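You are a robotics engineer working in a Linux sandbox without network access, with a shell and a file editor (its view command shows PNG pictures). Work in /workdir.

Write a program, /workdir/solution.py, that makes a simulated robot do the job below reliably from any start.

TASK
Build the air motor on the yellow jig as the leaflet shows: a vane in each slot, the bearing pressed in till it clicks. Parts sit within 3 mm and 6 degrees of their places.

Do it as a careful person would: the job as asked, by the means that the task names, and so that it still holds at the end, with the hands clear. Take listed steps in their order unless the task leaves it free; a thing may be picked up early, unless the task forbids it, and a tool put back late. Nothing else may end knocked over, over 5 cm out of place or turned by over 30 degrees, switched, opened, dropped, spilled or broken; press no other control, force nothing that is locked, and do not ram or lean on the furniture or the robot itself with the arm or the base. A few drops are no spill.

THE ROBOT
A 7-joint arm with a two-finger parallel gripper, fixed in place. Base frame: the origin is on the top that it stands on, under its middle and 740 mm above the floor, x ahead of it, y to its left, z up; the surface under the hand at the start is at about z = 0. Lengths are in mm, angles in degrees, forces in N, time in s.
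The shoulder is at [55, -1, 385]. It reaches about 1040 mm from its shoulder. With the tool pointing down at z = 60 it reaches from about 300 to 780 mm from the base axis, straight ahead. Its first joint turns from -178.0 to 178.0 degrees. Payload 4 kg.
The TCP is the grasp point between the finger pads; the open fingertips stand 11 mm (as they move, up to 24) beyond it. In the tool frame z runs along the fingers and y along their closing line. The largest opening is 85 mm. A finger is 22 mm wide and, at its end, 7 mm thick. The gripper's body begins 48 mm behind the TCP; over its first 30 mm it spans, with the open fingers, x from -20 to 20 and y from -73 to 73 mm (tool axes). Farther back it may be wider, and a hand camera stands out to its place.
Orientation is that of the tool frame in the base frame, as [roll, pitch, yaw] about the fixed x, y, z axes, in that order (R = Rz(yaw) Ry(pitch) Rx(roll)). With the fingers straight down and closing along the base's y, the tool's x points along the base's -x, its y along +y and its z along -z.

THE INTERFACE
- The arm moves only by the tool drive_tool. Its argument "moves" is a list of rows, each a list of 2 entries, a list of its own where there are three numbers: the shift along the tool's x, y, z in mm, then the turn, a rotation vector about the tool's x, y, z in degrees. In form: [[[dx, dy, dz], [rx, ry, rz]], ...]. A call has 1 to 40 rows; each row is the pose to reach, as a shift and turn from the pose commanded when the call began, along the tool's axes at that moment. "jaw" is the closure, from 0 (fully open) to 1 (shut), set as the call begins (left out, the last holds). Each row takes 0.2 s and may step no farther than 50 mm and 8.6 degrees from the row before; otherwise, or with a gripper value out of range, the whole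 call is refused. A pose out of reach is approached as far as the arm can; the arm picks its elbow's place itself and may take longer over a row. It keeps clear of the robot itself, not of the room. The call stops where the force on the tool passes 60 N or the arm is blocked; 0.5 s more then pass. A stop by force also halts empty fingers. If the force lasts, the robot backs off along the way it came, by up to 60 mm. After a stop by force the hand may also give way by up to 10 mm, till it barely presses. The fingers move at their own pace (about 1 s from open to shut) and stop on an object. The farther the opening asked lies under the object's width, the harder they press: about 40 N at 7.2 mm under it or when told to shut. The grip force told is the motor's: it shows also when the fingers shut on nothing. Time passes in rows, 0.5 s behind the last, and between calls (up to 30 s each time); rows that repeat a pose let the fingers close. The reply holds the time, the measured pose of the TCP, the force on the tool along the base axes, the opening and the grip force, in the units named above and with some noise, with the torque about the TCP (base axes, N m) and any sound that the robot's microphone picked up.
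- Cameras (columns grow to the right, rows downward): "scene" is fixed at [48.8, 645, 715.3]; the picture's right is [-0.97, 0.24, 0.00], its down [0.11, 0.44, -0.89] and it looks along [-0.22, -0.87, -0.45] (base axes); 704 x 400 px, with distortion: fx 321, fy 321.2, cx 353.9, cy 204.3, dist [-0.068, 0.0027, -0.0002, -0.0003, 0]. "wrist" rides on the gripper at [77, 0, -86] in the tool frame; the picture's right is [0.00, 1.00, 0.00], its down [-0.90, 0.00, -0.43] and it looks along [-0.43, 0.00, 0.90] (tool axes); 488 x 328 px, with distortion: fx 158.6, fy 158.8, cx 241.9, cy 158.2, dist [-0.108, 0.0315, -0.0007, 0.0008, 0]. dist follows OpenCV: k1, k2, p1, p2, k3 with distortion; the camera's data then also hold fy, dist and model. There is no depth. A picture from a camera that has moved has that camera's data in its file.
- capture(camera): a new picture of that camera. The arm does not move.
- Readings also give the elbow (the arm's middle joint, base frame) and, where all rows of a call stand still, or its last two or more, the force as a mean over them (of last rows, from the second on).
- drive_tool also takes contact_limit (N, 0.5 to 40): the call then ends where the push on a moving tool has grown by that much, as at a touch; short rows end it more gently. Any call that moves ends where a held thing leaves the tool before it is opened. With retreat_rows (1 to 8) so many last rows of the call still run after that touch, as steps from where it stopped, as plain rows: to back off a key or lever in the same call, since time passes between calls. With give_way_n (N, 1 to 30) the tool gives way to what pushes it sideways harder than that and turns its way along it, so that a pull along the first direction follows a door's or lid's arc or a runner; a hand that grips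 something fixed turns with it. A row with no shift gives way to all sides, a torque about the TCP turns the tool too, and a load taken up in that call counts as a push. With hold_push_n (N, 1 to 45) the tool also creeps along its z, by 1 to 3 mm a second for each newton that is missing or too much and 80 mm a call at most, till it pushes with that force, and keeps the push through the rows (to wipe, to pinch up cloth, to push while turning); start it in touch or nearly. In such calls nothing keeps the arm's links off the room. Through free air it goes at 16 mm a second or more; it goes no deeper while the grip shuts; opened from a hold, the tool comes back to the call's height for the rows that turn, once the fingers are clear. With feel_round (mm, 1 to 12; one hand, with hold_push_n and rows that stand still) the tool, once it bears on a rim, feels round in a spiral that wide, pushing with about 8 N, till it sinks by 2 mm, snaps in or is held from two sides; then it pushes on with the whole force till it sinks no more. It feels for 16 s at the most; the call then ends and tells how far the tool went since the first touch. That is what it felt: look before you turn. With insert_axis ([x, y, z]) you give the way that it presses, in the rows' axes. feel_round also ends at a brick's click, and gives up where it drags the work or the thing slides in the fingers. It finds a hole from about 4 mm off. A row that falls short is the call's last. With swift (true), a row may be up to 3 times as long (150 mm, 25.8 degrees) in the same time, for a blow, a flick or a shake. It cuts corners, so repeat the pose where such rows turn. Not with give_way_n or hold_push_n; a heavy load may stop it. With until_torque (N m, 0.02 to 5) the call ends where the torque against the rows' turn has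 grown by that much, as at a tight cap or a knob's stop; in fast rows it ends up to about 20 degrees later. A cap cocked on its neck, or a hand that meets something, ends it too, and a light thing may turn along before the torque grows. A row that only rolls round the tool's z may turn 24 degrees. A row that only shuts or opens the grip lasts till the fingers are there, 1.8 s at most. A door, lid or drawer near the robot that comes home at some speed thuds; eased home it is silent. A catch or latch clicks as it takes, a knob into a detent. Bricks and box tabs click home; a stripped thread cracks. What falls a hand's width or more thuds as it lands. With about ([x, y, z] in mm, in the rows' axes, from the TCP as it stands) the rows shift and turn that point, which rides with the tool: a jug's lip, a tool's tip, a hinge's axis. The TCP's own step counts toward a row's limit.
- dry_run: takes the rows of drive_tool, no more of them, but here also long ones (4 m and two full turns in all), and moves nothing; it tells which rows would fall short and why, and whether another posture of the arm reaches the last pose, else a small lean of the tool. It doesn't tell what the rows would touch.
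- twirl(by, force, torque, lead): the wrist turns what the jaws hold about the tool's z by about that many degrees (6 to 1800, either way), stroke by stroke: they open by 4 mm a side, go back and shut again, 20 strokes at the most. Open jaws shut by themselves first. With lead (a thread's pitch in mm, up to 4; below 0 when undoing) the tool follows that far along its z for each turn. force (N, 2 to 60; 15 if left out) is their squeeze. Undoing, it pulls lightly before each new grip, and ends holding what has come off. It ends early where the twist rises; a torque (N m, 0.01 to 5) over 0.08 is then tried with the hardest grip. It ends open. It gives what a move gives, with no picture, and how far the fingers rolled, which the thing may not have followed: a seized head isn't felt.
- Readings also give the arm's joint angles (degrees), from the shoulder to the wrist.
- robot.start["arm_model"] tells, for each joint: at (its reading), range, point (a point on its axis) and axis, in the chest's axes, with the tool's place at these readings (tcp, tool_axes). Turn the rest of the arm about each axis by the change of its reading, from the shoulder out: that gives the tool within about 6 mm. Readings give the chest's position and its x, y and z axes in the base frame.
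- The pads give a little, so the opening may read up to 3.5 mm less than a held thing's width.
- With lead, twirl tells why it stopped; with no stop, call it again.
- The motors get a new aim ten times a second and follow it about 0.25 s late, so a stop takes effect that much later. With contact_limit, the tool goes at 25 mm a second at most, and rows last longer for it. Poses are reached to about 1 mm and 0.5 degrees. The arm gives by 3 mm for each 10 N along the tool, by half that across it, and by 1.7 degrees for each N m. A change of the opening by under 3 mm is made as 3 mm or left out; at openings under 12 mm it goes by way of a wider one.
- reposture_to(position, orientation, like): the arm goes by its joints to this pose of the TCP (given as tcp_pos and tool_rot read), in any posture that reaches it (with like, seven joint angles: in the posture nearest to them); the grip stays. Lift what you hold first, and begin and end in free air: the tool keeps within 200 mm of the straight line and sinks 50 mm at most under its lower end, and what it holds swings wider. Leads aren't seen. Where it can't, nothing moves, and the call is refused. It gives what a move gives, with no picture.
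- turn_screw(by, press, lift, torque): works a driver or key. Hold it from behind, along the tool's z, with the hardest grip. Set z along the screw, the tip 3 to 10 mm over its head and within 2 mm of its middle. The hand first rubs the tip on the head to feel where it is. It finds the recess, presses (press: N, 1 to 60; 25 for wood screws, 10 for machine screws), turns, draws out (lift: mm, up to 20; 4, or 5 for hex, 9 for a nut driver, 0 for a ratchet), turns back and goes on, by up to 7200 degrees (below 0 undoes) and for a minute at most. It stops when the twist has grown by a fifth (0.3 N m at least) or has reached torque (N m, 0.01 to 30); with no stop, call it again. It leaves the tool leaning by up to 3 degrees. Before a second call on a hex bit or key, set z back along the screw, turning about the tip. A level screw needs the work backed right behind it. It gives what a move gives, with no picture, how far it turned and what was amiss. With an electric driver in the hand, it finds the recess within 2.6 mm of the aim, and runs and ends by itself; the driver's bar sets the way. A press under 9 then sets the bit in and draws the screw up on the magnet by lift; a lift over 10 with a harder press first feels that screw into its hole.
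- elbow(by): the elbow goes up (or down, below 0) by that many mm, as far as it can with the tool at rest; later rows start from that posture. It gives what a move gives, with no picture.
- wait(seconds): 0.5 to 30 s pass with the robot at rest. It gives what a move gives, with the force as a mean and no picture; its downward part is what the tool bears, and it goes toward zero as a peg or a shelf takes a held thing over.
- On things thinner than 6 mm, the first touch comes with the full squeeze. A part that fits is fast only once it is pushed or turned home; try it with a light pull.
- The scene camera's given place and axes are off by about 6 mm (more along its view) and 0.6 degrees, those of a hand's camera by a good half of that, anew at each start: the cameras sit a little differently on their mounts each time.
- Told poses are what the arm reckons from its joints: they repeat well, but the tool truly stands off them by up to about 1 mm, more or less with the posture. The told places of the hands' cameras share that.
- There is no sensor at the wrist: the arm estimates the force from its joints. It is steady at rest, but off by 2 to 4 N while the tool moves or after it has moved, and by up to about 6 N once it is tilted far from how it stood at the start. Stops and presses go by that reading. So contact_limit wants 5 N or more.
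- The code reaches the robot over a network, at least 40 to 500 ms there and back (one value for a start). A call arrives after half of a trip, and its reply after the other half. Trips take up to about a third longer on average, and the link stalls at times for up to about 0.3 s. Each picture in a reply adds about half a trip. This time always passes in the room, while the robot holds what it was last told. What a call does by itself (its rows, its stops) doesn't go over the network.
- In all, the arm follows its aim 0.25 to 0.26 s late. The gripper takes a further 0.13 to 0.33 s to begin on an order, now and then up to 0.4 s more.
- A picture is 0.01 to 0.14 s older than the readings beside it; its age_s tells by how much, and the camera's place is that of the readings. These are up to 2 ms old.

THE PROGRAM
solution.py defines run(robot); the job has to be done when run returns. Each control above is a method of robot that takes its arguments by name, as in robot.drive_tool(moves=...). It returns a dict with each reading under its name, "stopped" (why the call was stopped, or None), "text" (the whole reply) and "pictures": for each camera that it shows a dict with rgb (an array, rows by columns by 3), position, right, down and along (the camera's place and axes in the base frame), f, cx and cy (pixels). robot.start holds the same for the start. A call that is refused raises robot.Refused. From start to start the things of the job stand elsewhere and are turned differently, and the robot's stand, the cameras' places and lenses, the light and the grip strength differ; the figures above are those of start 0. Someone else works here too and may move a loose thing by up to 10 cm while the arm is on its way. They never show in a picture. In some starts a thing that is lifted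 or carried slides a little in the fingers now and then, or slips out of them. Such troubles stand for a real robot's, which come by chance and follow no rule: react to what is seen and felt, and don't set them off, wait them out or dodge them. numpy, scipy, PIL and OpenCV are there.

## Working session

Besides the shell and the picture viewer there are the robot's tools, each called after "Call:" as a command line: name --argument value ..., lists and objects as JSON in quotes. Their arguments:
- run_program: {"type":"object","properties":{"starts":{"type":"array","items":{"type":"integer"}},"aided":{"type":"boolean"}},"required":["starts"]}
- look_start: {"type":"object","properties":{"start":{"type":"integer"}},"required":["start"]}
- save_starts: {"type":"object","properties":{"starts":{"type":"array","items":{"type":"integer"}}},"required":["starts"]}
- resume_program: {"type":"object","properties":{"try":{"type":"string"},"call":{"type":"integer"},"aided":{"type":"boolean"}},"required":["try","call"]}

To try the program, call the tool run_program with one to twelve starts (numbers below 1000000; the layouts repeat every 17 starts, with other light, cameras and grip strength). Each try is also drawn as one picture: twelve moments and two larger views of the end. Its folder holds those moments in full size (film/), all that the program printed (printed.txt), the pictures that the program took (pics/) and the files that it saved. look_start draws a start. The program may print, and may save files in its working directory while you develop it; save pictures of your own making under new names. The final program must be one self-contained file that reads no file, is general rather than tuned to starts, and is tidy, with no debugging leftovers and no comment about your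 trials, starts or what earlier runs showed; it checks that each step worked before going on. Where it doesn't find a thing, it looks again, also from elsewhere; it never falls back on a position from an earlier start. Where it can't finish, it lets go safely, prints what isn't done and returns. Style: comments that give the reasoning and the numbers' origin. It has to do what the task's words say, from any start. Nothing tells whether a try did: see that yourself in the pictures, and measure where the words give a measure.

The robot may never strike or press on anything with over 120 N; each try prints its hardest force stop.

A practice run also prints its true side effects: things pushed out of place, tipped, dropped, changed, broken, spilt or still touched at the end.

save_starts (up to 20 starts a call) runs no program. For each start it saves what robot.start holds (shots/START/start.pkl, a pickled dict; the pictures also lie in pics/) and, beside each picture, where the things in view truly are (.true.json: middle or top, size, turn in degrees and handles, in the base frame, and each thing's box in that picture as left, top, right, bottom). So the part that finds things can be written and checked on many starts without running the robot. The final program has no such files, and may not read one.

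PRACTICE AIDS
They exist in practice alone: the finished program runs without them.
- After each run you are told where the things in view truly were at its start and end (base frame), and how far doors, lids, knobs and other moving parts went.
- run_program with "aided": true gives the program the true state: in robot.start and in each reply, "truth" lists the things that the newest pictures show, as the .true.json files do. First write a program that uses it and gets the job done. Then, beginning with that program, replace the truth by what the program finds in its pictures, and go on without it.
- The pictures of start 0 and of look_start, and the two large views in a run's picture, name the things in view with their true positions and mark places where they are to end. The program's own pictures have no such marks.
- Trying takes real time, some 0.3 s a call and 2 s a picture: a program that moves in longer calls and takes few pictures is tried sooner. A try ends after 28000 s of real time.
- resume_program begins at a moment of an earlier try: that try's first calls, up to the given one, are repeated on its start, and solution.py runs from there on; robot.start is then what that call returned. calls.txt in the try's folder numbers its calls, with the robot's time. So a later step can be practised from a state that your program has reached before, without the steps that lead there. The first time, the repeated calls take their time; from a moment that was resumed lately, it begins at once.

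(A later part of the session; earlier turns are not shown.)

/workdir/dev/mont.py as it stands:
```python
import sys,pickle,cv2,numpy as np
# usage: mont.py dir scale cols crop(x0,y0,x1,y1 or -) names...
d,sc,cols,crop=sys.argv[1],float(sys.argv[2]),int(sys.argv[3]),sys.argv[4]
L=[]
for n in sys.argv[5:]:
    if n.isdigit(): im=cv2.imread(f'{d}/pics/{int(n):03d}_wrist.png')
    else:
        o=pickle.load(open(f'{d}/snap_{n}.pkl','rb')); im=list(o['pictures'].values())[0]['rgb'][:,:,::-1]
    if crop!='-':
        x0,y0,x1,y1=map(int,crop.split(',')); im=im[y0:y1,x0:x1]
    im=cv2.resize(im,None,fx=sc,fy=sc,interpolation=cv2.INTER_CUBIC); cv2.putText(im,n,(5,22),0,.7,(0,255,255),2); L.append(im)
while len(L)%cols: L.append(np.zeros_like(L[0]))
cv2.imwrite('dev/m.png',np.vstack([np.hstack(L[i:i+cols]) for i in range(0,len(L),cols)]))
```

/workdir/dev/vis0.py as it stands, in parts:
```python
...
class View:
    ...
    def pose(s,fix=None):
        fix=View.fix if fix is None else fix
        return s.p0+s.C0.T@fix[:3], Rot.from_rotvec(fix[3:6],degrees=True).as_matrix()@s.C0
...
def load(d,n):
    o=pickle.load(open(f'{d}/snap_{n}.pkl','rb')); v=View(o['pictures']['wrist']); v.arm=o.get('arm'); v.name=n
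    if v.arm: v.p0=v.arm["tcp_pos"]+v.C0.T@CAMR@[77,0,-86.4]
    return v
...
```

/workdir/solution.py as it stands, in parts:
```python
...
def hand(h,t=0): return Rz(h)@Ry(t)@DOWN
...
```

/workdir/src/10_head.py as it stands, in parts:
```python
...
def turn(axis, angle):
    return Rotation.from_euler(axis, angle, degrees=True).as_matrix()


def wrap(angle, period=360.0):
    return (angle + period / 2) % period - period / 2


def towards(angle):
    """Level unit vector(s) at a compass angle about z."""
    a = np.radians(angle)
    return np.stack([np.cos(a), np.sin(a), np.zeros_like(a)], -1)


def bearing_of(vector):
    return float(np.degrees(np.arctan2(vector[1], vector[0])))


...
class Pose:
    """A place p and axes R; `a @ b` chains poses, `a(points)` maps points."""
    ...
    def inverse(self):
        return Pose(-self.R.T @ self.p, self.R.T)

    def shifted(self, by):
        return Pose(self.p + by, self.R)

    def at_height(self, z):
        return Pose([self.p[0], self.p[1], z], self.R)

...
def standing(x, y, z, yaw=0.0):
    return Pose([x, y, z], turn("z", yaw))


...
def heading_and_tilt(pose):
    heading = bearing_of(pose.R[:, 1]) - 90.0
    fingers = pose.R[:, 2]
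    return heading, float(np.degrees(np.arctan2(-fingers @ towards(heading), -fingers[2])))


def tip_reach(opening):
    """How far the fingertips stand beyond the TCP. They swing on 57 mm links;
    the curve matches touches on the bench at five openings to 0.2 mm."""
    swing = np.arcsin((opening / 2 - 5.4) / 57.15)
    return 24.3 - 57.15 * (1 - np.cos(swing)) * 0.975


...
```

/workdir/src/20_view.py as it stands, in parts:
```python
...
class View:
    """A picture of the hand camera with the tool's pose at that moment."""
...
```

View /workdir/dev/m.png

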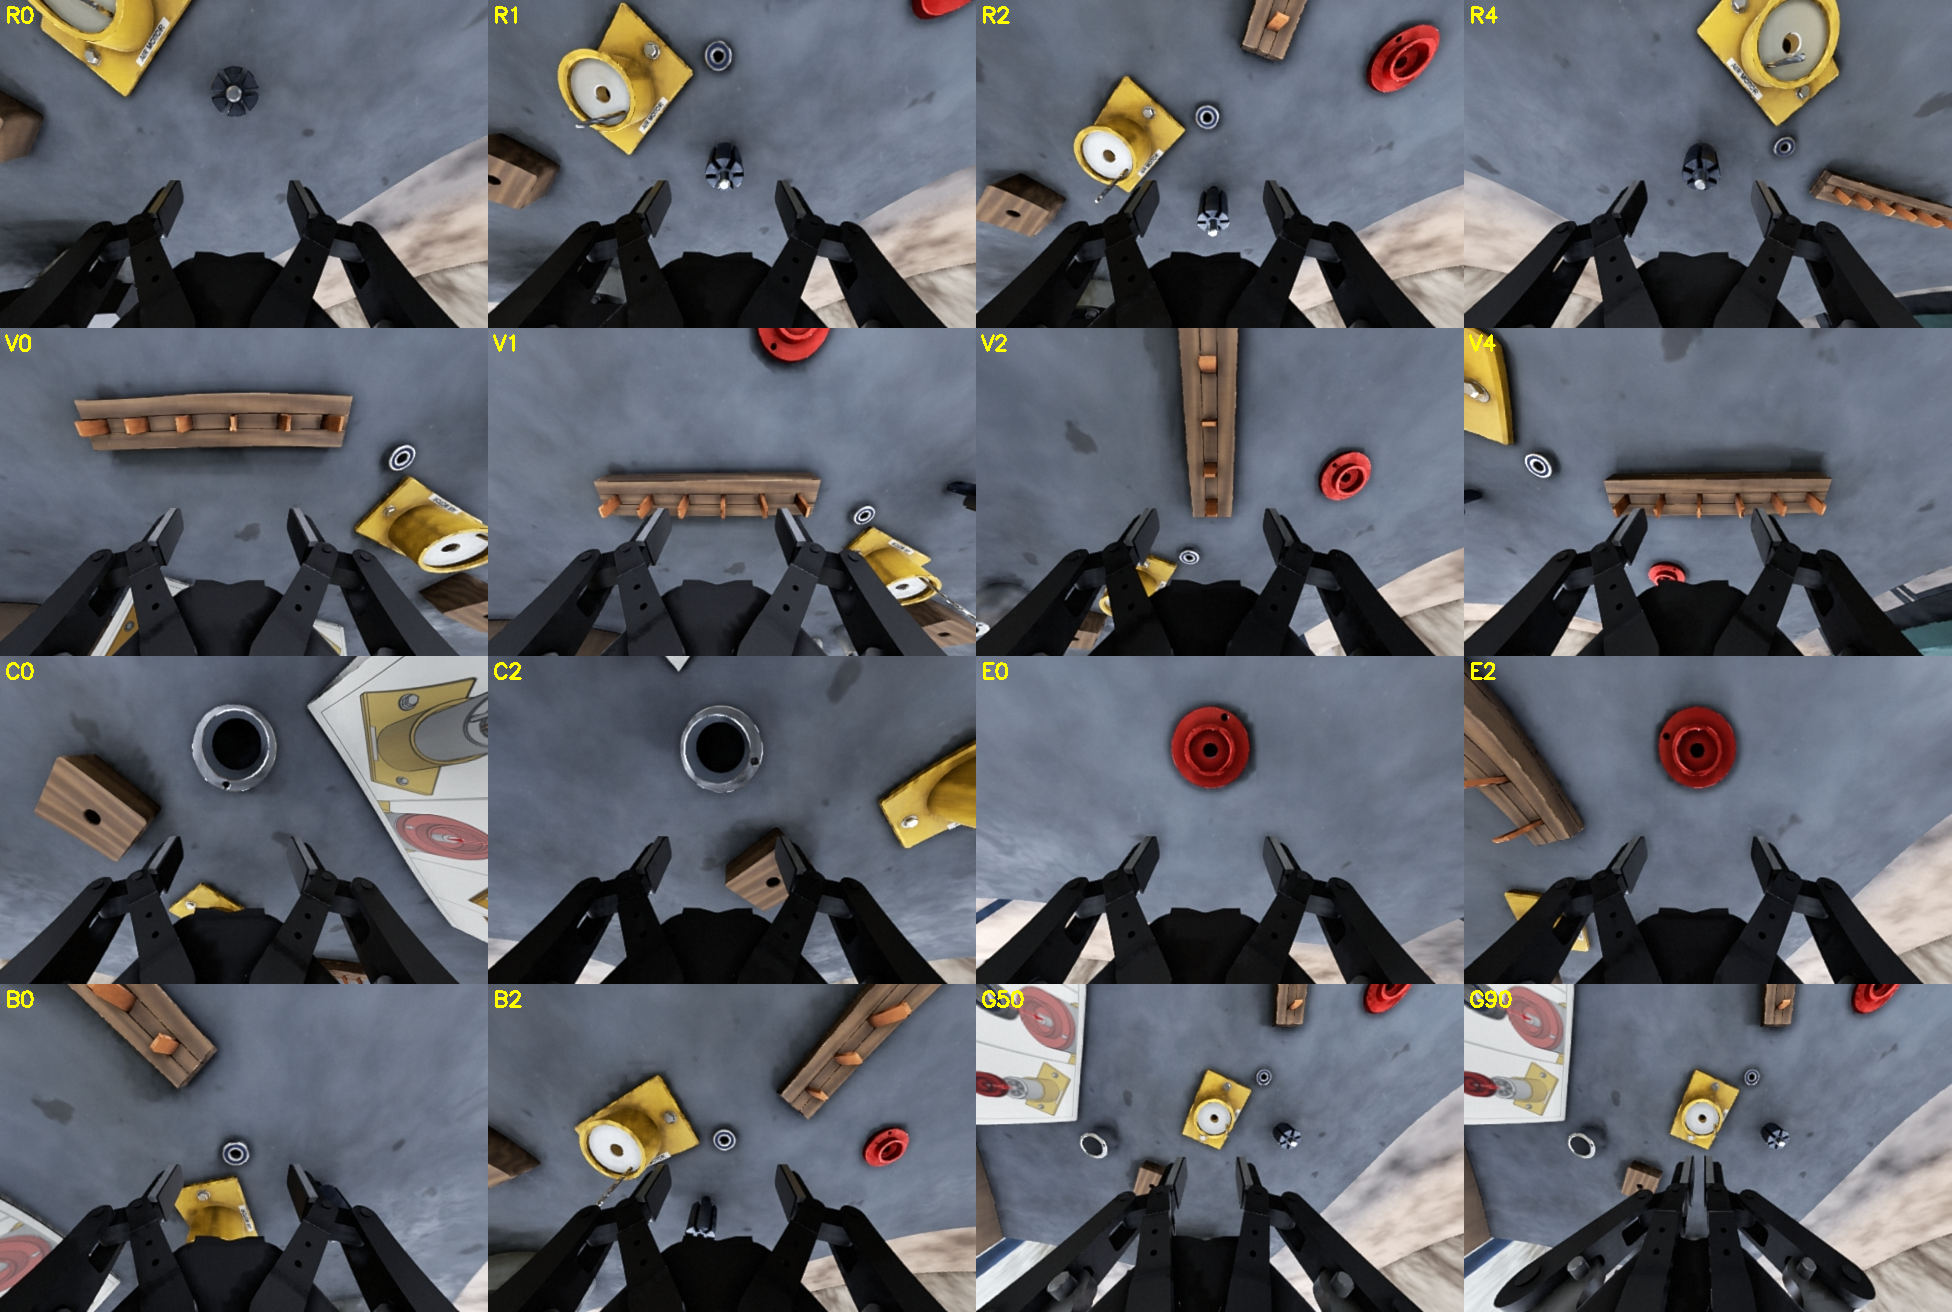

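```bash
cd /workdir; cat > src/40_arm.py <<'EOF'


# ---------------------------------------------------------------- the arm

FIRST_JOINT = np.array([60.0, 0.0, 0.0])    # a point on its axis, from the arm model
TRAVEL_Z = 175.0    # the longest load hangs 60 under the TCP and so clears the motor by 19


def twist_of(pose):
    """About the angle of the last joint: 0 with the camera looking at the robot."""
    return wrap(heading_and_tilt(pose)[0] - bearing_of(pose.p - FIRST_JOINT) - 180.0)


class Arm:
    """Moves the robot by poses in the base frame and keeps its latest readings."""

    def __init__(self, robot):
        self.robot = robot
        self.mount = np.zeros(6)
        self.note(robot.start)
        self.aim = self.pose        # the commanded pose, which rows count from

    def note(self, reply):
        self.reply = reply
        self.opening = reply["gripper_width"]
        self.pose = Pose(reply["tcp_pos"],
                         Rotation.from_euler("xyz", reply["tool_rot"], degrees=True).as_matrix())

    def drive(self, poses, **options):
        """Runs rows through these poses. Tells whether it came to the last one."""
        # 20 rows turn by less than a half turn, so their rotation vectors don't wrap.
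        for first in range(0, len(poses), 20):
            part = poses[first:first + 20]
            steps = [self.aim.inverse() @ pose for pose in part]
            self.note(self.robot.drive_tool(
                moves=[[s.p.tolist(), Rotation.from_matrix(s.R).as_rotvec(degrees=True).tolist()]
                       for s in steps], **options))
            miss = part[-1].inverse() @ self.pose
            if (self.reply["stopped"] or np.linalg.norm(miss.p) > 2.5
                    or Rotation.from_matrix(miss.R).magnitude() > np.radians(2.0)):
                self.aim = self.pose
                return False
            self.aim = part[-1]
        return True

    def rows(self, start, goal, step, spin=None):
        """Poses along a straight line; `spin` picks the way round for the heading."""
        if spin is None:
            spin = wrap(heading_and_tilt(goal)[0] - heading_and_tilt(start)[0])
        lean = Rotation.from_matrix(start.R.T @ turn("z", -spin) @ goal.R).as_rotvec(degrees=True)
        count = int(max(np.linalg.norm(goal.p - start.p) / step,
                        (abs(spin) + np.linalg.norm(lean)) / 8.0)) + 1
        return [Pose(start.p + s * (goal.p - start.p), turn("z", s * spin) @ start.R
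                     @ Rotation.from_rotvec(s * lean, degrees=True).as_matrix())
                for s in np.arange(1, count + 1) / count]

    def move(self, goal, step=20.0, **options):
        """Goes straight to a pose; a last still row lets the arm come to rest."""
        return self.drive(self.rows(self.aim, goal, step) + [goal], **options)

    def travel(self, goal, height=TRAVEL_Z, **options):
        """Goes up, across and down to a pose, with the last joint kept off its stops."""
        up = self.aim.at_height(max(self.aim.p[2], height))
        over = goal.at_height(max(goal.p[2], height))
        last_joint = self.reply["joint angles"][6]
        spin = (twist_of(goal) - last_joint - wrap(twist_of(up) - last_joint)
                + bearing_of(over.p - FIRST_JOINT) - bearing_of(up.p - FIRST_JOINT))
        across = self.rows(up, over, 40.0, spin)
        poses = self.rows(self.aim, up, 30.0) + across + self.rows(over, goal, 30.0)
        return self.drive(poses + [goal], **options)

    def settle(self, goal, within=0.2):
        """Corrects the aim till the readings show the goal; the arm lands up to 1 mm off."""
        for _ in range(6):
            miss = goal.p - self.pose.p
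            if np.hypot(miss[0], miss[1]) < within and abs(miss[2]) < 1.0:
                break
            self.move(Pose(self.aim.p + miss * [1, 1, abs(miss[2]) >= 1.0], goal.R))

    def feel(self, way, limit=6.0, step=2.0):
        """Moves along `way` till it touches. Tells how much of the way was left."""
        start = self.pose.p
        self.drive(self.rows(self.aim, self.aim.shifted(way), step), contact_limit=limit)
        length = np.linalg.norm(way)
        return length - (self.pose.p - start) @ way / length

    def jaws(self, opening):
        self.drive([self.aim], jaw=float(np.clip(1 - opening / JAW_SPAN, 0, 1)))

    def look(self):
        picture = self.robot.capture(camera="wrist")["pictures"]["wrist"]
        return View(picture, self.pose.p, self.opening, self.mount)
EOF
cat > dev/hook.py <<'EOF'


# ---- dev hooks
import pickle as _pk, time as _time
np.set_printoptions(suppress=True, linewidth=200, precision=2)
_N = [0]
def _look(self, name=None):
    o = self.robot.capture(camera="wrist")
    picture = o["pictures"]["wrist"]
    _N[0] += 1
    if name is None:
        import sys
        f = sys._getframe(1); names = []
        while f is not None and f.f_code.co_name != 'run' and len(names) < 3:
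            if not f.f_code.co_name.startswith('<'): names.append(f.f_code.co_name)
            f = f.f_back
        name = '%03d_' % _N[0] + '-'.join(names)
    o['arm'] = {k: v for k, v in self.reply.items() if k != 'pictures'}; o['mount'] = self.mount
    _pk.dump(o, open(f'snap_{name}.pkl', 'wb'))
    v = View(picture, self.pose.p, self.opening, self.mount); v.name = name; v.truth = o.get('truth')
    return v
Arm.look = _look
def st(a, tag=''):
    r = a.reply
    print(tag, 'p', a.pose.p, 'err', a.pose.p - a.aim.p, 'F', r.get('mean force', r['wrist_force']), 'w', r['gripper_width'], r['grasp_force'], 't', r['clock'], (r['stopped'] or '')[:60], r.get('sound', ''))
EOF
cat > dev/mk.sh <<'EOF'
#!/bin/bash
# usage: mk.sh [experiment file]  -> solution.py with dev hooks
cd /workdir; cat src/[1-8]*.py dev/hook.py $1 > solution.py; python3 -m py_compile solution.py && echo built
EOF
chmod +x dev/mk.sh
python3 -c "
import pickle;print(pickle.load(open('dev/mount1.pkl','rb')))"
cat > dev/e1.py <<'EOF'
def grip_pose(part, tip_z, width, heading, tilt=0.0):
    """fingertips' middle at tip_z over the part's origin"""
    h = hand((0, 0, 0), heading, tilt)
    return Pose(part([0, 0, tip_z]) - h.R[:, 2] * tip_reach(width), h.R)
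def run(robot):
    a = Arm(robot); a.mount = np.array([0.26, 5.44, -6.13, -0.27, -0.34, -0.14])
    J = standing(452.4, -183.9, 0, -45)
    a.travel(hand([400, -250, 300], 180 - 36)); st(a)
    # rotor
    rotor = standing(381.1, -291.6, 0, -26)
    g = grip_pose(rotor, 36, 35, -26 + 90 + 60)
    a.travel(g.shifted([0, 0, 70]), jaw=0.3); a.look('r_over')
    a.move(g.shifted([0, 0, 3])); st(a, 'near'); a.move(g); st(a, 'at'); a.settle(g); st(a, 'settled'); a.look('r_at')
    a.jaws(0); st(a, 'shut'); print(a.reply['text']); a.look('r_shut')
    held = a.pose.inverse() @ rotor
    a.move(a.aim.shifted([0, 0, 40])); st(a, 'up'); a.look('r_up')
    # place: heading 135 + 30 relative -> slots at jig yaw mod 60
    goal = standing(J.p[0], J.p[1], JIG_FLOOR + 4, -45 + 0) 
    goal = Pose(goal.p, turn('z', -45 + 60) ) @ held.inverse()
    print('heading', heading_and_tilt(goal), twist_of(goal))
    a.travel(goal.shifted([0, 0, 20])); st(a, 'over'); a.look('r_overjig')
    a.move(goal); st(a, 'hover'); a.settle(goal); st(a, 'settled'); a.look('r_hover')
    left = a.feel(np.array([0, 0, -29.0])); st(a, f'left {left:.1f}'); a.look('r_in')
    if left > 6:
        a.note(robot.drive_tool(moves=[[[0,0,0],[0,0,0]]]*2, hold_push_n=8, feel_round=3)); a.aim = a.pose; print(a.reply['text']); st(a, 'felt')
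    a.jaws(50); st(a, 'open'); a.move(a.aim.shifted([0, 0, 50])); a.look('r_done0')
    a.travel(hand(J([0, 0, 130]), 135, 0), 130); a.look('r_done1')
    a.travel(hand(J([0, 0, 130]), 135, 25), 130); a.look('r_done2')
    # cylinder
    cyl = standing(482.8, 52.1, 0, bearing_of([476.6 - 482.8, 30.2 - 52.1]) + 90)
    g = grip_pose(cyl, 16, 54, 150)
    a.travel(g.shifted([0, 0, 60]), jaw=0.1); a.look('c_over')
    a.move(g); st(a, 'at'); a.settle(g); st(a, 'settled'); a.look('c_at')
    a.jaws(0); st(a, 'shut'); a.look('c_shut')
    held = a.pose.inverse() @ cyl
    a.move(a.aim.shifted([0, 0, 40])); st(a, 'up'); a.look('c_up')
    goal = J.at_height(100) @ held.inverse()
    print('heading', heading_and_tilt(goal), twist_of(goal))
    a.travel(goal.shifted([0, 0, 10])); st(a, 'over'); a.look('c_overjig')
    a.move(goal); st(a, 'hover'); a.settle(goal); st(a, 'settled'); a.look('c_hover')
    left = a.feel(np.array([0, 0, -61.0])); st(a, f'left {left:.1f}'); a.look('c_in')
EOF
dev/mk.sh dev/e1.py
```

```text
[ 0.26237193  5.43949105 -6.13259719 -0.27442304 -0.33573833 -0.13813307]
built
```

Call:
run_program --starts '[1]' --aided true

```text
start 1: the program ran to its end; ended at 68 s after 53 calls; force stops 2, the hardest at 66 N; side effects: vane cylinder is still touched; picture: runs/007_start1/film.png
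truly, at the start (base frame, mm): slotted rotor middle [381.0, -291.0, 38.0], turned -26.0 degrees; motor cylinder middle [483.0, 52.0, 19.0], turned -14.0 degrees; fibre vane middle [565.0, -343.0, 25.0], turned 73.0 degrees; fibre vane middle [599.0, -354.0, 25.0], turned 73.0 degrees; fibre vane middle [634.0, -364.0, 25.0], turned 73.0 degrees; fibre vane middle [668.0, -374.0, 25.0], turned 73.0 degrees; fibre vane middle [703.0, -384.0, 25.0], turned 73.0 degrees; fibre vane middle [737.0, -395.0, 25.0], turned 73.0 degrees; end plate middle [542.0, -484.0, 8.0], turned 125.0 degrees; rotor bearing middle [483.0, -285.0, 4.0], turned -175.0 degrees; leaflet middle [755.0, 3.0, 133.0], turned -45.0 degrees; rotor block middle [354.0, 0.0, 15.0], turned -45.0 degrees
truly, at the end (base frame, mm): slotted rotor middle [453.0, -184.0, 58.0], turned 15.0 degrees; motor cylinder middle [452.0, -184.0, 61.0], turned -44.0 degrees; rotor bearing middle [483.0, -285.0, 4.0], turned -175.0 degrees; rotor block middle [354.0, 0.0, 15.0], turned -45.0 degrees; vane rack middle [651.0, -369.0, 10.0], turned -17.0 degrees; leaflet middle [755.0, 3.0, 133.0], turned -45.0 degrees
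low a turn about the tool's z of: [220.0, -250.0]
chest position: [0.2, -0.1, 384.8]
chest axes: [[1.0, 0.0, 0.0], [0.0, 1.0, 0.0], [0.0, 0.0, 1.0]]
up p [ 380.8 -291.9   99. ] err [-0.3  -0.3  -0.04] F [0.0, 0.7, -3.9] w 35.7 42.3 t 16.2  
heading (-195.09965093290907, -0.10000121847524662) 9.9986070764661
over p [ 452.2 -183.9  125. ] err [-0.28 -0.07 -0.  ] F [0.2, 0.4, -2.2] w 35.7 42.8 t 19.3  
hover p [ 452.5 -183.7  114.4] err [0. 0. 0.] F [-4.6, 2.8, 19.3] w 35.7 43.3 t 20.5  
settled p [ 452.3 -184.   114.4] err [0. 0. 0.] F [-5.8, 2.7, 22.3] w 35.7 43.3 t 26.3  
left 29.0 p [ 452.3 -184.5  114.4] err [0. 0. 0.] F [0.0, -0.8, 1.1] w 35.7 42.7 t 27.6 stopped in row 3: the force on the tool changed by as much a 
clock: 34.5
tcp_pos: [454.1, -184.7, 80.0]
tool_rot: [-179.1, 0.3, -14.5]
wrist_force: [0.5, -0.1, -2.8]
mean force: [-0.29, -0.55, 2.47]
ft_torque: [0.04, -0.06, 0.22]
gripper_width: 35.7
grasp_force: 43.0
joint angles: [-35.8, 47.9, -14.7, 108.2, 22.4, 27.1, -9.0]
elbow: [309.1, -186.1, 668.1]
joints allow a turn about the tool's z of: [240.0, -220.0]
the tool went since the first touch: [1.8, -1.4, -35.0]
chest position: [0.2, -0.1, 384.8]
chest axes: [[1.0, 0.0, 0.0], [0.0, 1.0, 0.0], [0.0, 0.0, 1.0]]
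stops so far: 2, the hardest at 66 N
stopped in row 2: it sank and bears again, or is held from two sides; the commanded pose is now the measured one
felt p [ 454.1 -184.7   80. ] err [0. 0. 0.] F [-0.29, -0.55, 2.47] w 35.7 43.0 t 34.5 stopped in row 2: it sank and bears again, or is held from t 
open p [ 454.1 -184.7   80. ] err [0. 0. 0.] F [0.31, 0.45, -1.06] w 50.0 0.1 t 35.6  
at p [482.7  52.6  35.5] err [-0.1   0.5  -0.67] F [0.8, -0.7, 0.6] w 77.3 0.0 t 45.7  
settled p [483.2  52.1  35.4] err [ 0.2  -0.1  -0.77] F [0.3, -0.8, -0.1] w 77.3 0.0 t 51.4  
shut p [483.2  52.1  35.4] err [ 0.2  -0.1  -0.77] F [0.3, -0.76, 0.15] w 54.0 42.4 t 53.3  
up p [482.6  52.5  75.6] err [-0.4   0.3  -0.57] F [-0.1, -0.1, -3.2] w 54.0 43.0 t 54.8  
heading (-239.39291591131203, -0.09999999999999999) -34.27880863988662
over p [ 452.9 -184.2  145.2] err [ 0.15 -0.1  -0.2 ] F [0.3, -0.7, -3.8] w 54.0 42.7 t 57.8  
hover p [ 452.6 -183.5  134.8] err [-0.15  0.6  -0.6 ] F [0.9, 0.1, -3.0] w 54.0 42.4 t 58.9  
settled p [ 452.6 -184.2  135.1] err [-0.3   0.49 -0.3 ] F [0.6, 0.5, -2.7] w 54.0 42.0 t 59.8  
left 3.6 p [ 452.6 -184.3   77.7] err [0. 0. 0.] F [1.4, -0.2, -1.8] w 54.0 41.9 t 67.5 stopped in row 11: the force on the tool changed by as much
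```

```bash
cd /workdir; head -12 runs/007_start1/printed.txt; python3 dev/mont.py runs/007_start1 2 5 150,90,340,280 r_over r_at r_up r_overjig r_in r_done0 r_done1 r_done2 c_over c_at c_up c_overjig c_hover c_in
```

```text
 p [ 399.4 -250.2  299.9] err [-0.6 -0.2 -0.1] F [0.14, 0.18, -0.63] w 85.3 0.0 t 7.3  
near p [ 380.6 -291.3   62.2] err [-0.5   0.3   0.16] F [-0.6, 0.1, 0.4] w 59.2 0.0 t 11.7  
at p [ 381.1 -291.7   58.9] err [ 0.   -0.1  -0.14] F [-0.7, 1.5, 0.7] w 59.2 0.0 t 12.6  
settled p [ 381.1 -291.7   58.9] err [ 0.   -0.1  -0.14] F [-0.7, 1.5, 0.7] w 59.2 0.0 t 12.6  
shut p [ 381.2 -291.6   59. ] err [ 0.1   0.   -0.04] F [-0.78, 1.54, 0.61] w 35.7 43.2 t 14.8  
clock: 14.8
tcp_pos: [381.2, -291.6, 59.0]
tool_rot: [179.8, 0.1, -56.1]
wrist_force: [-0.8, 1.6, 0.5]
mean force: [-0.78, 1.54, 0.61]
ft_torque: [-0.3, -0.09, 0.22]
gripper_width: 35.7
```

View /workdir/dev/m.png

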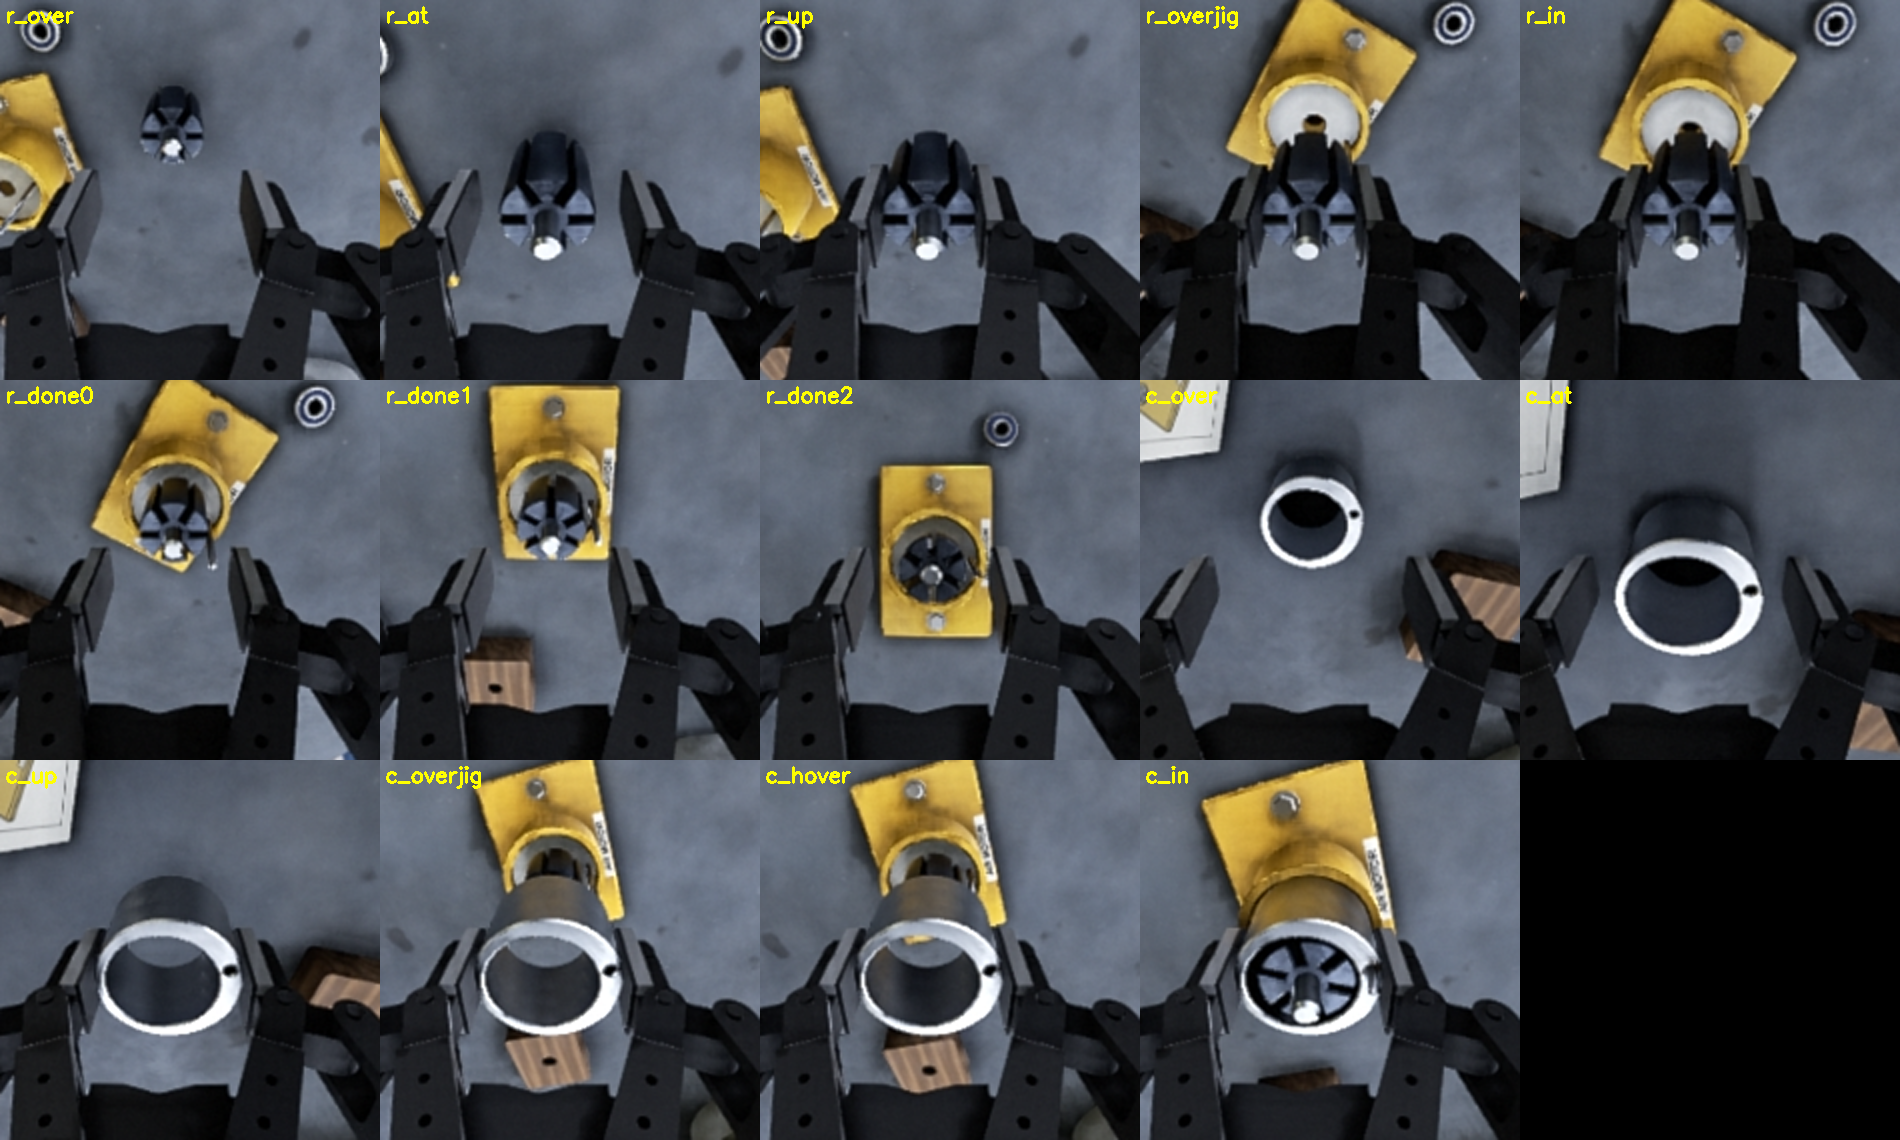

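```bash
cd /workdir; tail -4 runs/007_start1/calls.txt | cut -c1-150
cat > dev/e2.py <<'EOF'
def grip_pose(part, tip_z, width, heading, tilt=0.0):
    """fingertips' middle at tip_z over the part's origin"""
    h = hand((0, 0, 0), heading, tilt)
    return Pose(part([0, 0, tip_z]) - h.R[:, 2] * tip_reach(width), h.R)
def run(robot):
    a = Arm(robot); a.mount = np.array([0.26, 5.44, -6.13, -0.27, -0.34, -0.14])
    J = standing(452.4, -183.9, 0, -45)
    a.jaws(75); a.move(a.aim.shifted([0, 0, 50])); a.look('c_done0')
    for i, (h, t) in enumerate([(135, 0), (135, 25), (225, 0), (45, 0), (135, -15)]):
        a.travel(hand(J([0, 0, 120]), h, t), 120); a.look(f'c_done{i+1}')
    for k, (slot, h, t) in enumerate([(15, 105, 0), (75, 165, 0), (135, 225, -15), (195, 105, 15), (255, 165, 15), (315, 225, 25)]):
        vane = standing(651.1 + (k - 2.5) * 36 * np.cos(np.radians(-16.7)), -369.0 + (k - 2.5) * 36 * np.sin(np.radians(-16.7)), 6, 73.3)
        g = grip_pose(vane, 28, 10, 163.3, t)
        a.travel(g.shifted([0, 0, 30]), jaw=1 - 30 / 85); a.look(f'v{k}_over')
        a.move(g); a.settle(g); st(a, f'v{k} settled'); a.look(f'v{k}_at')
        a.jaws(0); st(a, 'shut'); a.look(f'v{k}_shut')
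        held = a.pose.inverse() @ vane
        a.move(a.aim.shifted([0, 0, 40])); a.look(f'v{k}_up')
        c = J.p + 13 * towards(slot)
        goal = standing(c[0], c[1], 83, h - 90) @ held.inverse()
        a.travel(goal.shifted([0, 0, 5])); 
        a.move(goal); a.settle(goal); st(a, 'settled'); a.look(f'v{k}_hover')
        left = a.feel(np.array([0, 0, -12.0])); st(a, f'left {left:.1f}'); a.look(f'v{k}_in')
        if left > 4:
            a.note(robot.drive_tool(moves=[[[0,0,0],[0,0,0]]]*2, hold_push_n=5, feel_round=2, insert_axis=list(a.pose.R.T @ [0,0,-1.]))); a.aim = a.pose; st(a, 'felt'); print([l for l in a.reply['text'].split('\n') if 'since' in l]);  a.look(f'v{k}_felt')
        a.jaws(18); st(a, 'open'); a.move(a.aim.shifted([0, 0, 15]), jaw=0.3); a.look(f'v{k}_done')
    for i, (h, t) in enumerate([(135, 0), (135, 25)]):
        a.travel(hand(J([0, 0, 120]), h, t), 120, jaw=0); a.look(f'v_done{i+1}')
EOF
dev/mk.sh dev/e2.py
```

```text
50 59.8 s capture
51 64.4 s drive_tool
52 67.5 s drive_tool
53 67.5 s capture
built
```

Call:
resume_program --try "007_start1" --call 52 --aided true

```text
start 1: the program ran to its end; ended at 251 s after 170 calls; force stops 2, the hardest at 66 N; side effects: none; picture: runs/008_start1/film.png
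truly, at the start (base frame, mm): slotted rotor middle [381.0, -291.0, 38.0], turned -26.0 degrees; motor cylinder middle [483.0, 52.0, 19.0], turned -14.0 degrees; fibre vane middle [565.0, -343.0, 25.0], turned 73.0 degrees; fibre vane middle [599.0, -354.0, 25.0], turned 73.0 degrees; fibre vane middle [634.0, -364.0, 25.0], turned 73.0 degrees; fibre vane middle [668.0, -374.0, 25.0], turned 73.0 degrees; fibre vane middle [703.0, -384.0, 25.0], turned 73.0 degrees; fibre vane middle [737.0, -395.0, 25.0], turned 73.0 degrees; end plate middle [542.0, -484.0, 8.0], turned 125.0 degrees; rotor bearing middle [483.0, -285.0, 4.0], turned -175.0 degrees; leaflet middle [755.0, 3.0, 133.0], turned -45.0 degrees; rotor block middle [354.0, 0.0, 15.0], turned -45.0 degrees
truly, at the end (base frame, mm): slotted rotor middle [452.0, -184.0, 58.0], turned 14.0 degrees; motor cylinder middle [452.0, -184.0, 61.0], turned -44.0 degrees; fibre vane middle [482.0, -261.0, 2.0], turned -55.0 degrees; fibre vane middle [456.0, -172.0, 61.0], turned 75.0 degrees; fibre vane middle [634.0, -364.0, 25.0], turned 73.0 degrees; fibre vane middle [440.0, -187.0, 61.0], turned 15.0 degrees; fibre vane middle [449.0, -197.0, 61.0], turned 76.0 degrees; fibre vane middle [461.0, -194.0, 61.0], turned 134.0 degrees; end plate middle [542.0, -484.0, 8.0], turned 125.0 degrees; rotor bearing middle [483.0, -285.0, 4.0], turned -175.0 degrees; vane rack middle [651.0, -369.0, 10.0], turned -17.0 degrees; leaflet middle [755.0, 3.0, 133.0], turned -45.0 degrees
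3  0.26 -0.4 ] F [-0.38, 1.26, 0.3] w 18.1 0.1 t 111.1  
v1 settled p [ 599.3 -353.5   58.5] err [-0.08 -0.02  0.2 ] F [0.2, -0.4, 1.7] w 30.4 0.2 t 117.2  
shut p [ 599.3 -353.4   58.4] err [-0.08  0.08  0.1 ] F [0.3, -0.39, 1.69] w 10.1 43.8 t 118.8  
settled p [ 455.8 -171.4  135.4] err [-0.39  0.04  0.  ] F [-0.1, -0.3, -0.2] w 10.1 43.8 t 129.9  
left -0.3 p [ 456.  -171.7  123.1] err [-0.19 -0.26 -0.3 ] F [1.5, 0.4, 0.3] w 10.1 44.2 t 132.0  
open p [ 456.  -171.6  123.2] err [-0.19 -0.16 -0.2 ] F [1.56, 0.39, 0.35] w 17.6 0.1 t 133.5  
v2 settled p [ 626.8 -354.9   95.6] err [0. 0. 0.] F [1.4, 0.1, 1.0] w 30.0 0.0 t 145.1  
shut p [ 626.8 -354.9   95.7] err [0.  0.  0.1] F [1.41, 0.18, 0.99] w 0.0 35.5 t 146.7  
settled p [ 432.2 -177.2  172. ] err [ 0.1   0.13 -0.7 ] F [0.6, -0.5, -0.1] w 0.0 35.2 t 159.0  
left 0.0 p [ 432.4 -177.3  160. ] err [ 0.3   0.03 -0.7 ] F [2.0, -1.8, 0.2] w 0.0 35.0 t 161.1  
open p [ 432.4 -177.3  159.9] err [ 0.3   0.03 -0.8 ] F [2.01, -1.82, 0.31] w 18.1 0.1 t 162.5  
v3 settled p [ 662.3 -372.2   57.1] err [-0.02  0.17 -0.37] F [-0.7, 0.0, 0.2] w 30.0 0.1 t 169.8  
shut p [ 662.3 -372.2   57.3] err [-0.02  0.17 -0.17] F [-0.66, -0.08, 0.27] w 10.1 43.7 t 171.4  
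settled p [ 438.8 -180.8  133.6] err [ 0.77  0.42 -0.7 ] F [1.0, -0.8, 0.5] w 10.1 43.4 t 182.9  
left 0.0 p [ 438.4 -181.1  121.6] err [ 0.37  0.12 -0.7 ] F [1.8, -0.8, 0.3] w 10.1 43.4 t 185.0  
open p [ 438.3 -181.1  121.7] err [ 0.27  0.12 -0.6 ] F [1.73, -0.95, 0.28] w 17.6 0.1 t 186.2  
v4 settled p [ 696.7 -383.1   57.3] err [ 0.01 -0.13 -0.17] F [-0.3, -0.6, -0.1] w 30.4 0.1 t 198.2  
shut p [ 696.7 -383.1   57.3] err [ 0.01 -0.13 -0.17] F [-0.37, -0.64, -0.06] w 10.1 43.6 t 199.7  
settled p [ 443.2 -194.9  133.4] err [ 0.68  0.75 -0.9 ] F [0.6, -0.2, -0.6] w 10.1 44.2 t 211.2  
left 0.4 p [ 443.4 -195.5  121.8] err [ 0.88  0.15 -0.5 ] F [1.0, 0.4, -0.5] w 10.1 44.2 t 213.2  
open p [ 443.5 -195.5  121.9] err [ 0.98  0.15 -0.4 ] F [1.0, 0.45, -0.46] w 17.6 0.0 t 214.4  
v5 settled p [ 728.5 -391.7   55.7] err [ 0.62 -0.42 -0.32] F [1.3, 0.3, -0.7] w 30.0 0.0 t 226.5  
shut p [ 728.4 -391.7   55.6] err [ 0.52 -0.42 -0.42] F [1.33, 0.26, -0.78] w 10.1 44.0 t 228.1  
settled p [ 454.6 -199.8  131.9] err [ 0.99  0.33 -0.7 ] F [0.0, 1.0, 0.0] w 10.1 43.6 t 239.9  
left 0.3 p [ 454.6 -199.5  120.2] err [ 0.99  0.63 -0.4 ] F [0.4, 0.0, 0.9] w 10.1 43.7 t 241.9  
open p [ 454.5 -199.6  120.3] err [ 0.89  0.53 -0.3 ] F [0.29, 0.09, 0.93] w 17.6 0.0 t 243.2
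```

```bash
cd /workdir; head -6 runs/008_start1/printed.txt; python3 dev/mont.py runs/008_start1 2.2 6 170,120,315,265 v0_over v0_at v0_shut v0_hover v0_in v0_done v1_over v1_at v1_shut v1_hover v1_in v1_done v3_over v3_at v3_shut v3_hover v3_in v3_done v5_over v5_at v5_shut v5_hover v5_in v5_done
```

```text
v0 settled p [ 564.8 -344.    58.6] err [ 0.13 -0.64  0.3 ] F [0.5, 0.2, 0.2] w 30.0 0.1 t 98.5  
shut p [ 564.8 -343.9   58.6] err [ 0.13 -0.54  0.3 ] F [0.49, 0.19, 0.23] w 10.1 43.9 t 100.1  
settled p [ 464.2 -181.   135.8] err [0.13 0.16 0.2 ] F [0.8, 0.6, -1.3] w 0.0 35.6 t 107.6  
left -0.5 p [ 464.3 -180.9  123.3] err [ 0.23  0.26 -0.3 ] F [-0.3, 1.2, 0.2] w 0.0 35.6 t 109.7  
open p [ 464.2 -180.9  123.2] err [ 0.13  0.26 -0.4 ] F [-0.38, 1.26, 0.3] w 18.1 0.1 t 111.1  
v1 settled p [ 599.3 -353.5   58.5] err [-0.08 -0.02  0.2 ] F [0.2, -0.4, 1.7] w 30.4 0.2 t 117.2  
```

View /workdir/dev/m.png

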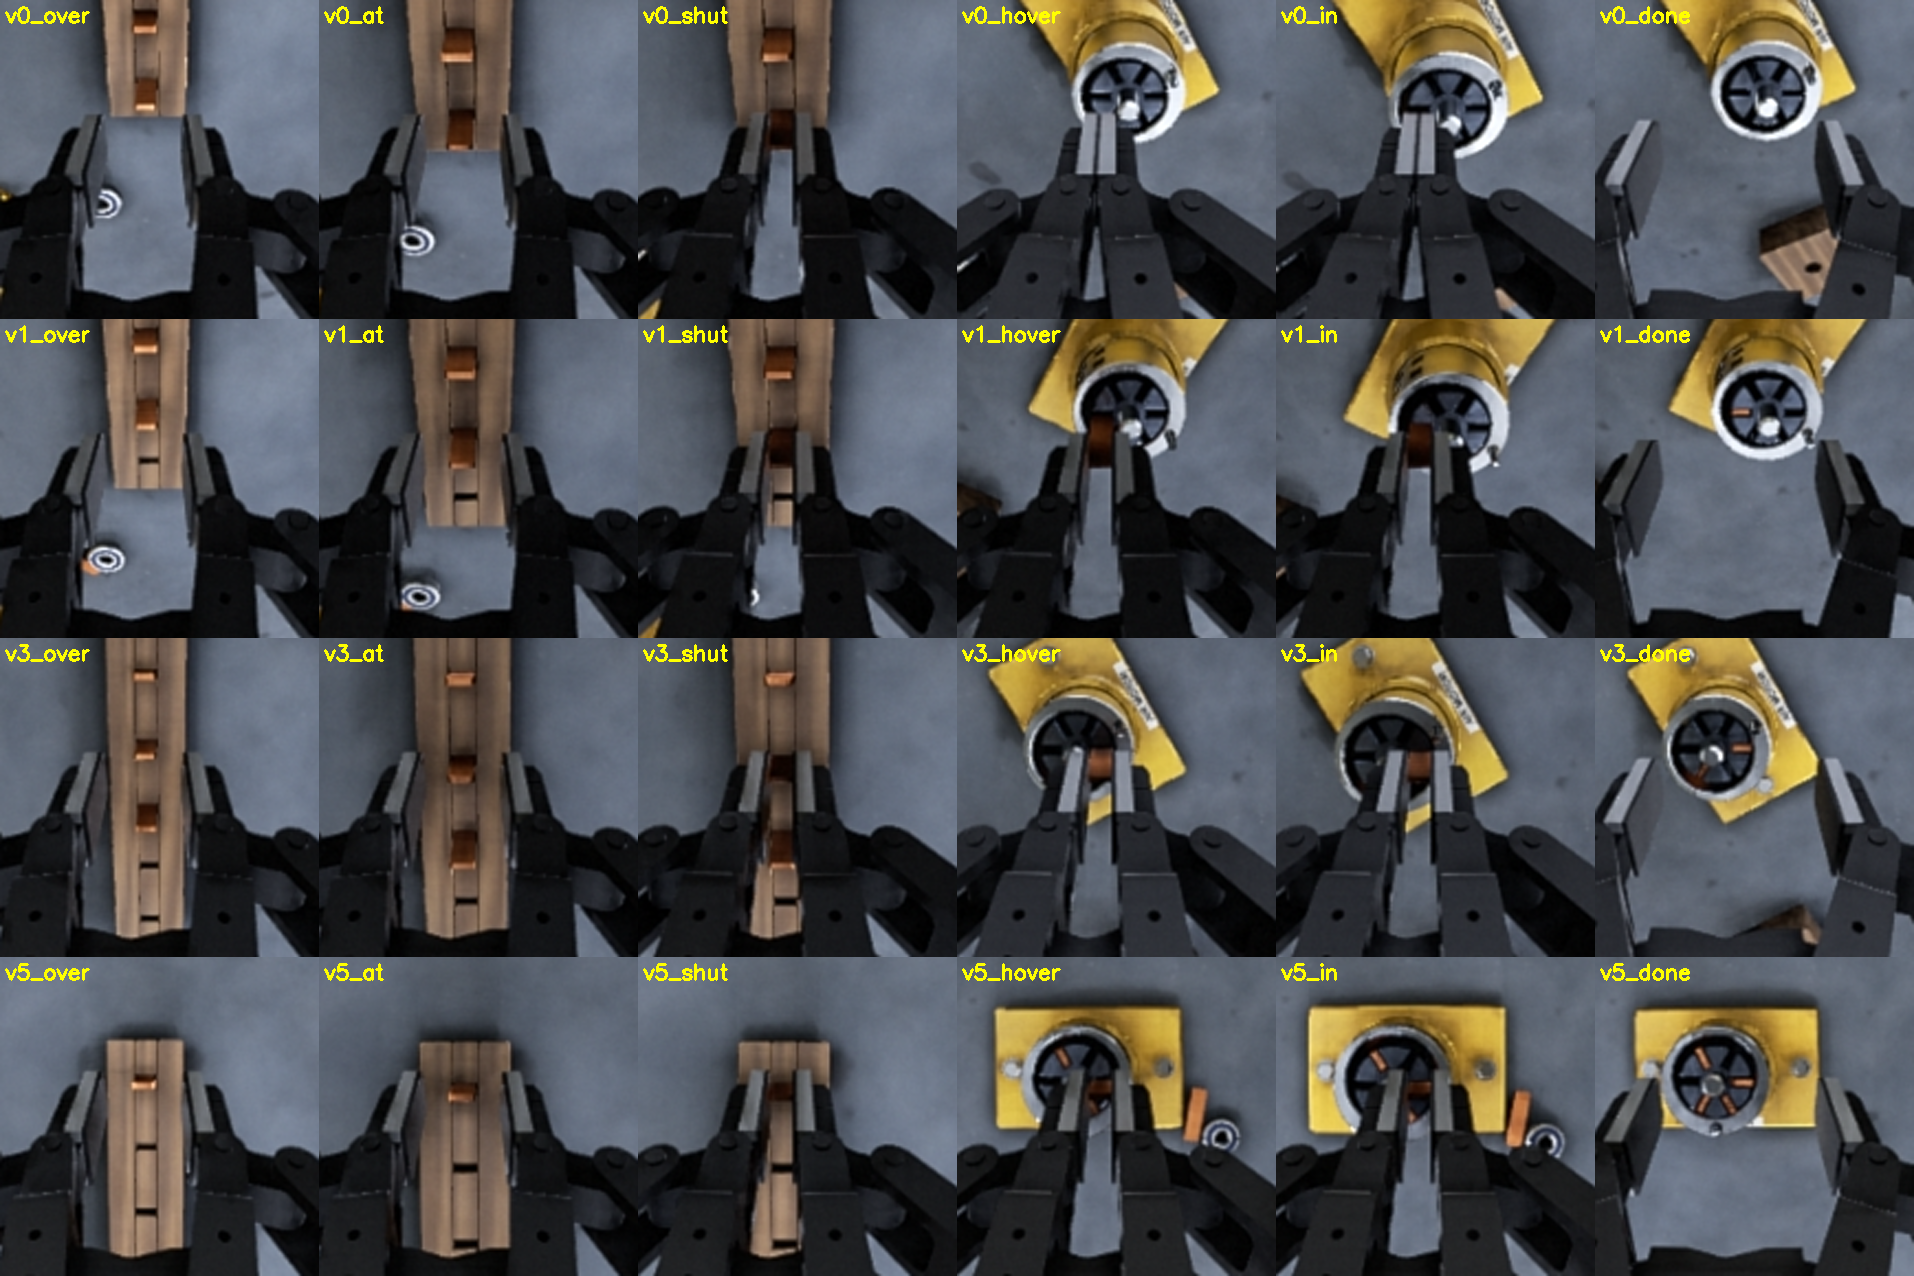

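```bash
cd /workdir; sed -n 60,82p runs/008_start1/calls.txt | cut -c1-200; python3 - <<'EOF'
import pickle
for n in ['v0_up','v0_hover']:
    o=pickle.load(open(f'runs/008_start1/snap_{n}.pkl','rb')); print(n,o['arm']['text'][-400:]); print([ (t['name'],t['centre'],t['yaw'],t['tilt']) for t in o['truth'] if 'vane' in t['name']] if 'truth' in o else o.keys())
EOF
python3 dev/mont.py runs/008_start1 2.2 6 170,120,315,265 v0_up v1_up v3_up v4_up v5_up v2_up c_done0 c_done1 c_done2 c_done3 c_done4 c_done5 v4_hover v4_in v4_done v_done1 v_done2
```

```text
60 78.1 s drive_tool
61 78.1 s capture
62 82.7 s drive_tool
63 84.5 s drive_tool
64 84.5 s capture
65 88.5 s drive_tool
66 88.5 s capture
67 91.5 s drive_tool
68 91.6 s capture
69 92.8 s drive_tool
70 93.7 s drive_tool
71 94.7 s drive_tool
72 95.6 s drive_tool
73 96.6 s drive_tool
74 97.5 s drive_tool
75 98.5 s drive_tool
76 98.5 s capture
77 100.1 s drive_tool
78 100.1 s capture
79 101.5 s drive_tool
80 101.6 s capture
81 104.4 s drive_tool
82 105.7 s drive_tool
v0_up 79.9, 0.0, -16.8]
wrist_force: [1.4, 0.3, -0.3]
ft_torque: [-0.11, 0.14, -0.15]
gripper_width: 10.1
grasp_force: 43.8
joint angles: [-45.4, 62.0, -23.7, 67.5, 25.3, 55.4, 1.9]
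elbow: [316.2, -267.8, 585.2]
joints allow a turn about the tool's z of: [220.0, -190.0]
chest position: [0.2, -0.1, 384.8]
chest axes: [[1.0, 0.0, 0.0], [0.0, 1.0, 0.0], [0.0, 0.0, 1.0]]
stops so far: 2, the hardest at 66 N
[('fibre vane', [565.0, -344.0, 66.0], 73.0, 1), ('fibre vane', [599.0, -354.0, 25.0], 73.0, 0), ('fibre vane', [634.0, -364.0, 25.0], 73.0, 0), ('fibre vane', [668.0, -374.0, 25.0], 73.0, 0), ('fibre vane', [703.0, -384.0, 25.0], 73.0, 0), ('vane rack', [651.0, -369.0, 10.0], -17.0, 0)]
v0_hover 79.9, 0.0, -75.1]
wrist_force: [0.8, 0.6, -1.3]
ft_torque: [-0.04, 0.02, 0.01]
gripper_width: 0.0
grasp_force: 35.6
joint angles: [-30.3, 40.4, -8.8, 106.5, 10.1, 33.7, -59.9]
elbow: [292.1, -142.1, 706.0]
joints allow a turn about the tool's z of: [180.0, -290.0]
chest position: [0.2, -0.1, 384.8]
chest axes: [[1.0, 0.0, 0.0], [0.0, 1.0, 0.0], [0.0, 0.0, 1.0]]
stops so far: 2, the hardest at 66 N
[('fibre vane', [482.0, -261.0, 2.0], -55.0, 90), ('vane rack', [651.0, -369.0, 10.0], -17.0, 0)]
```

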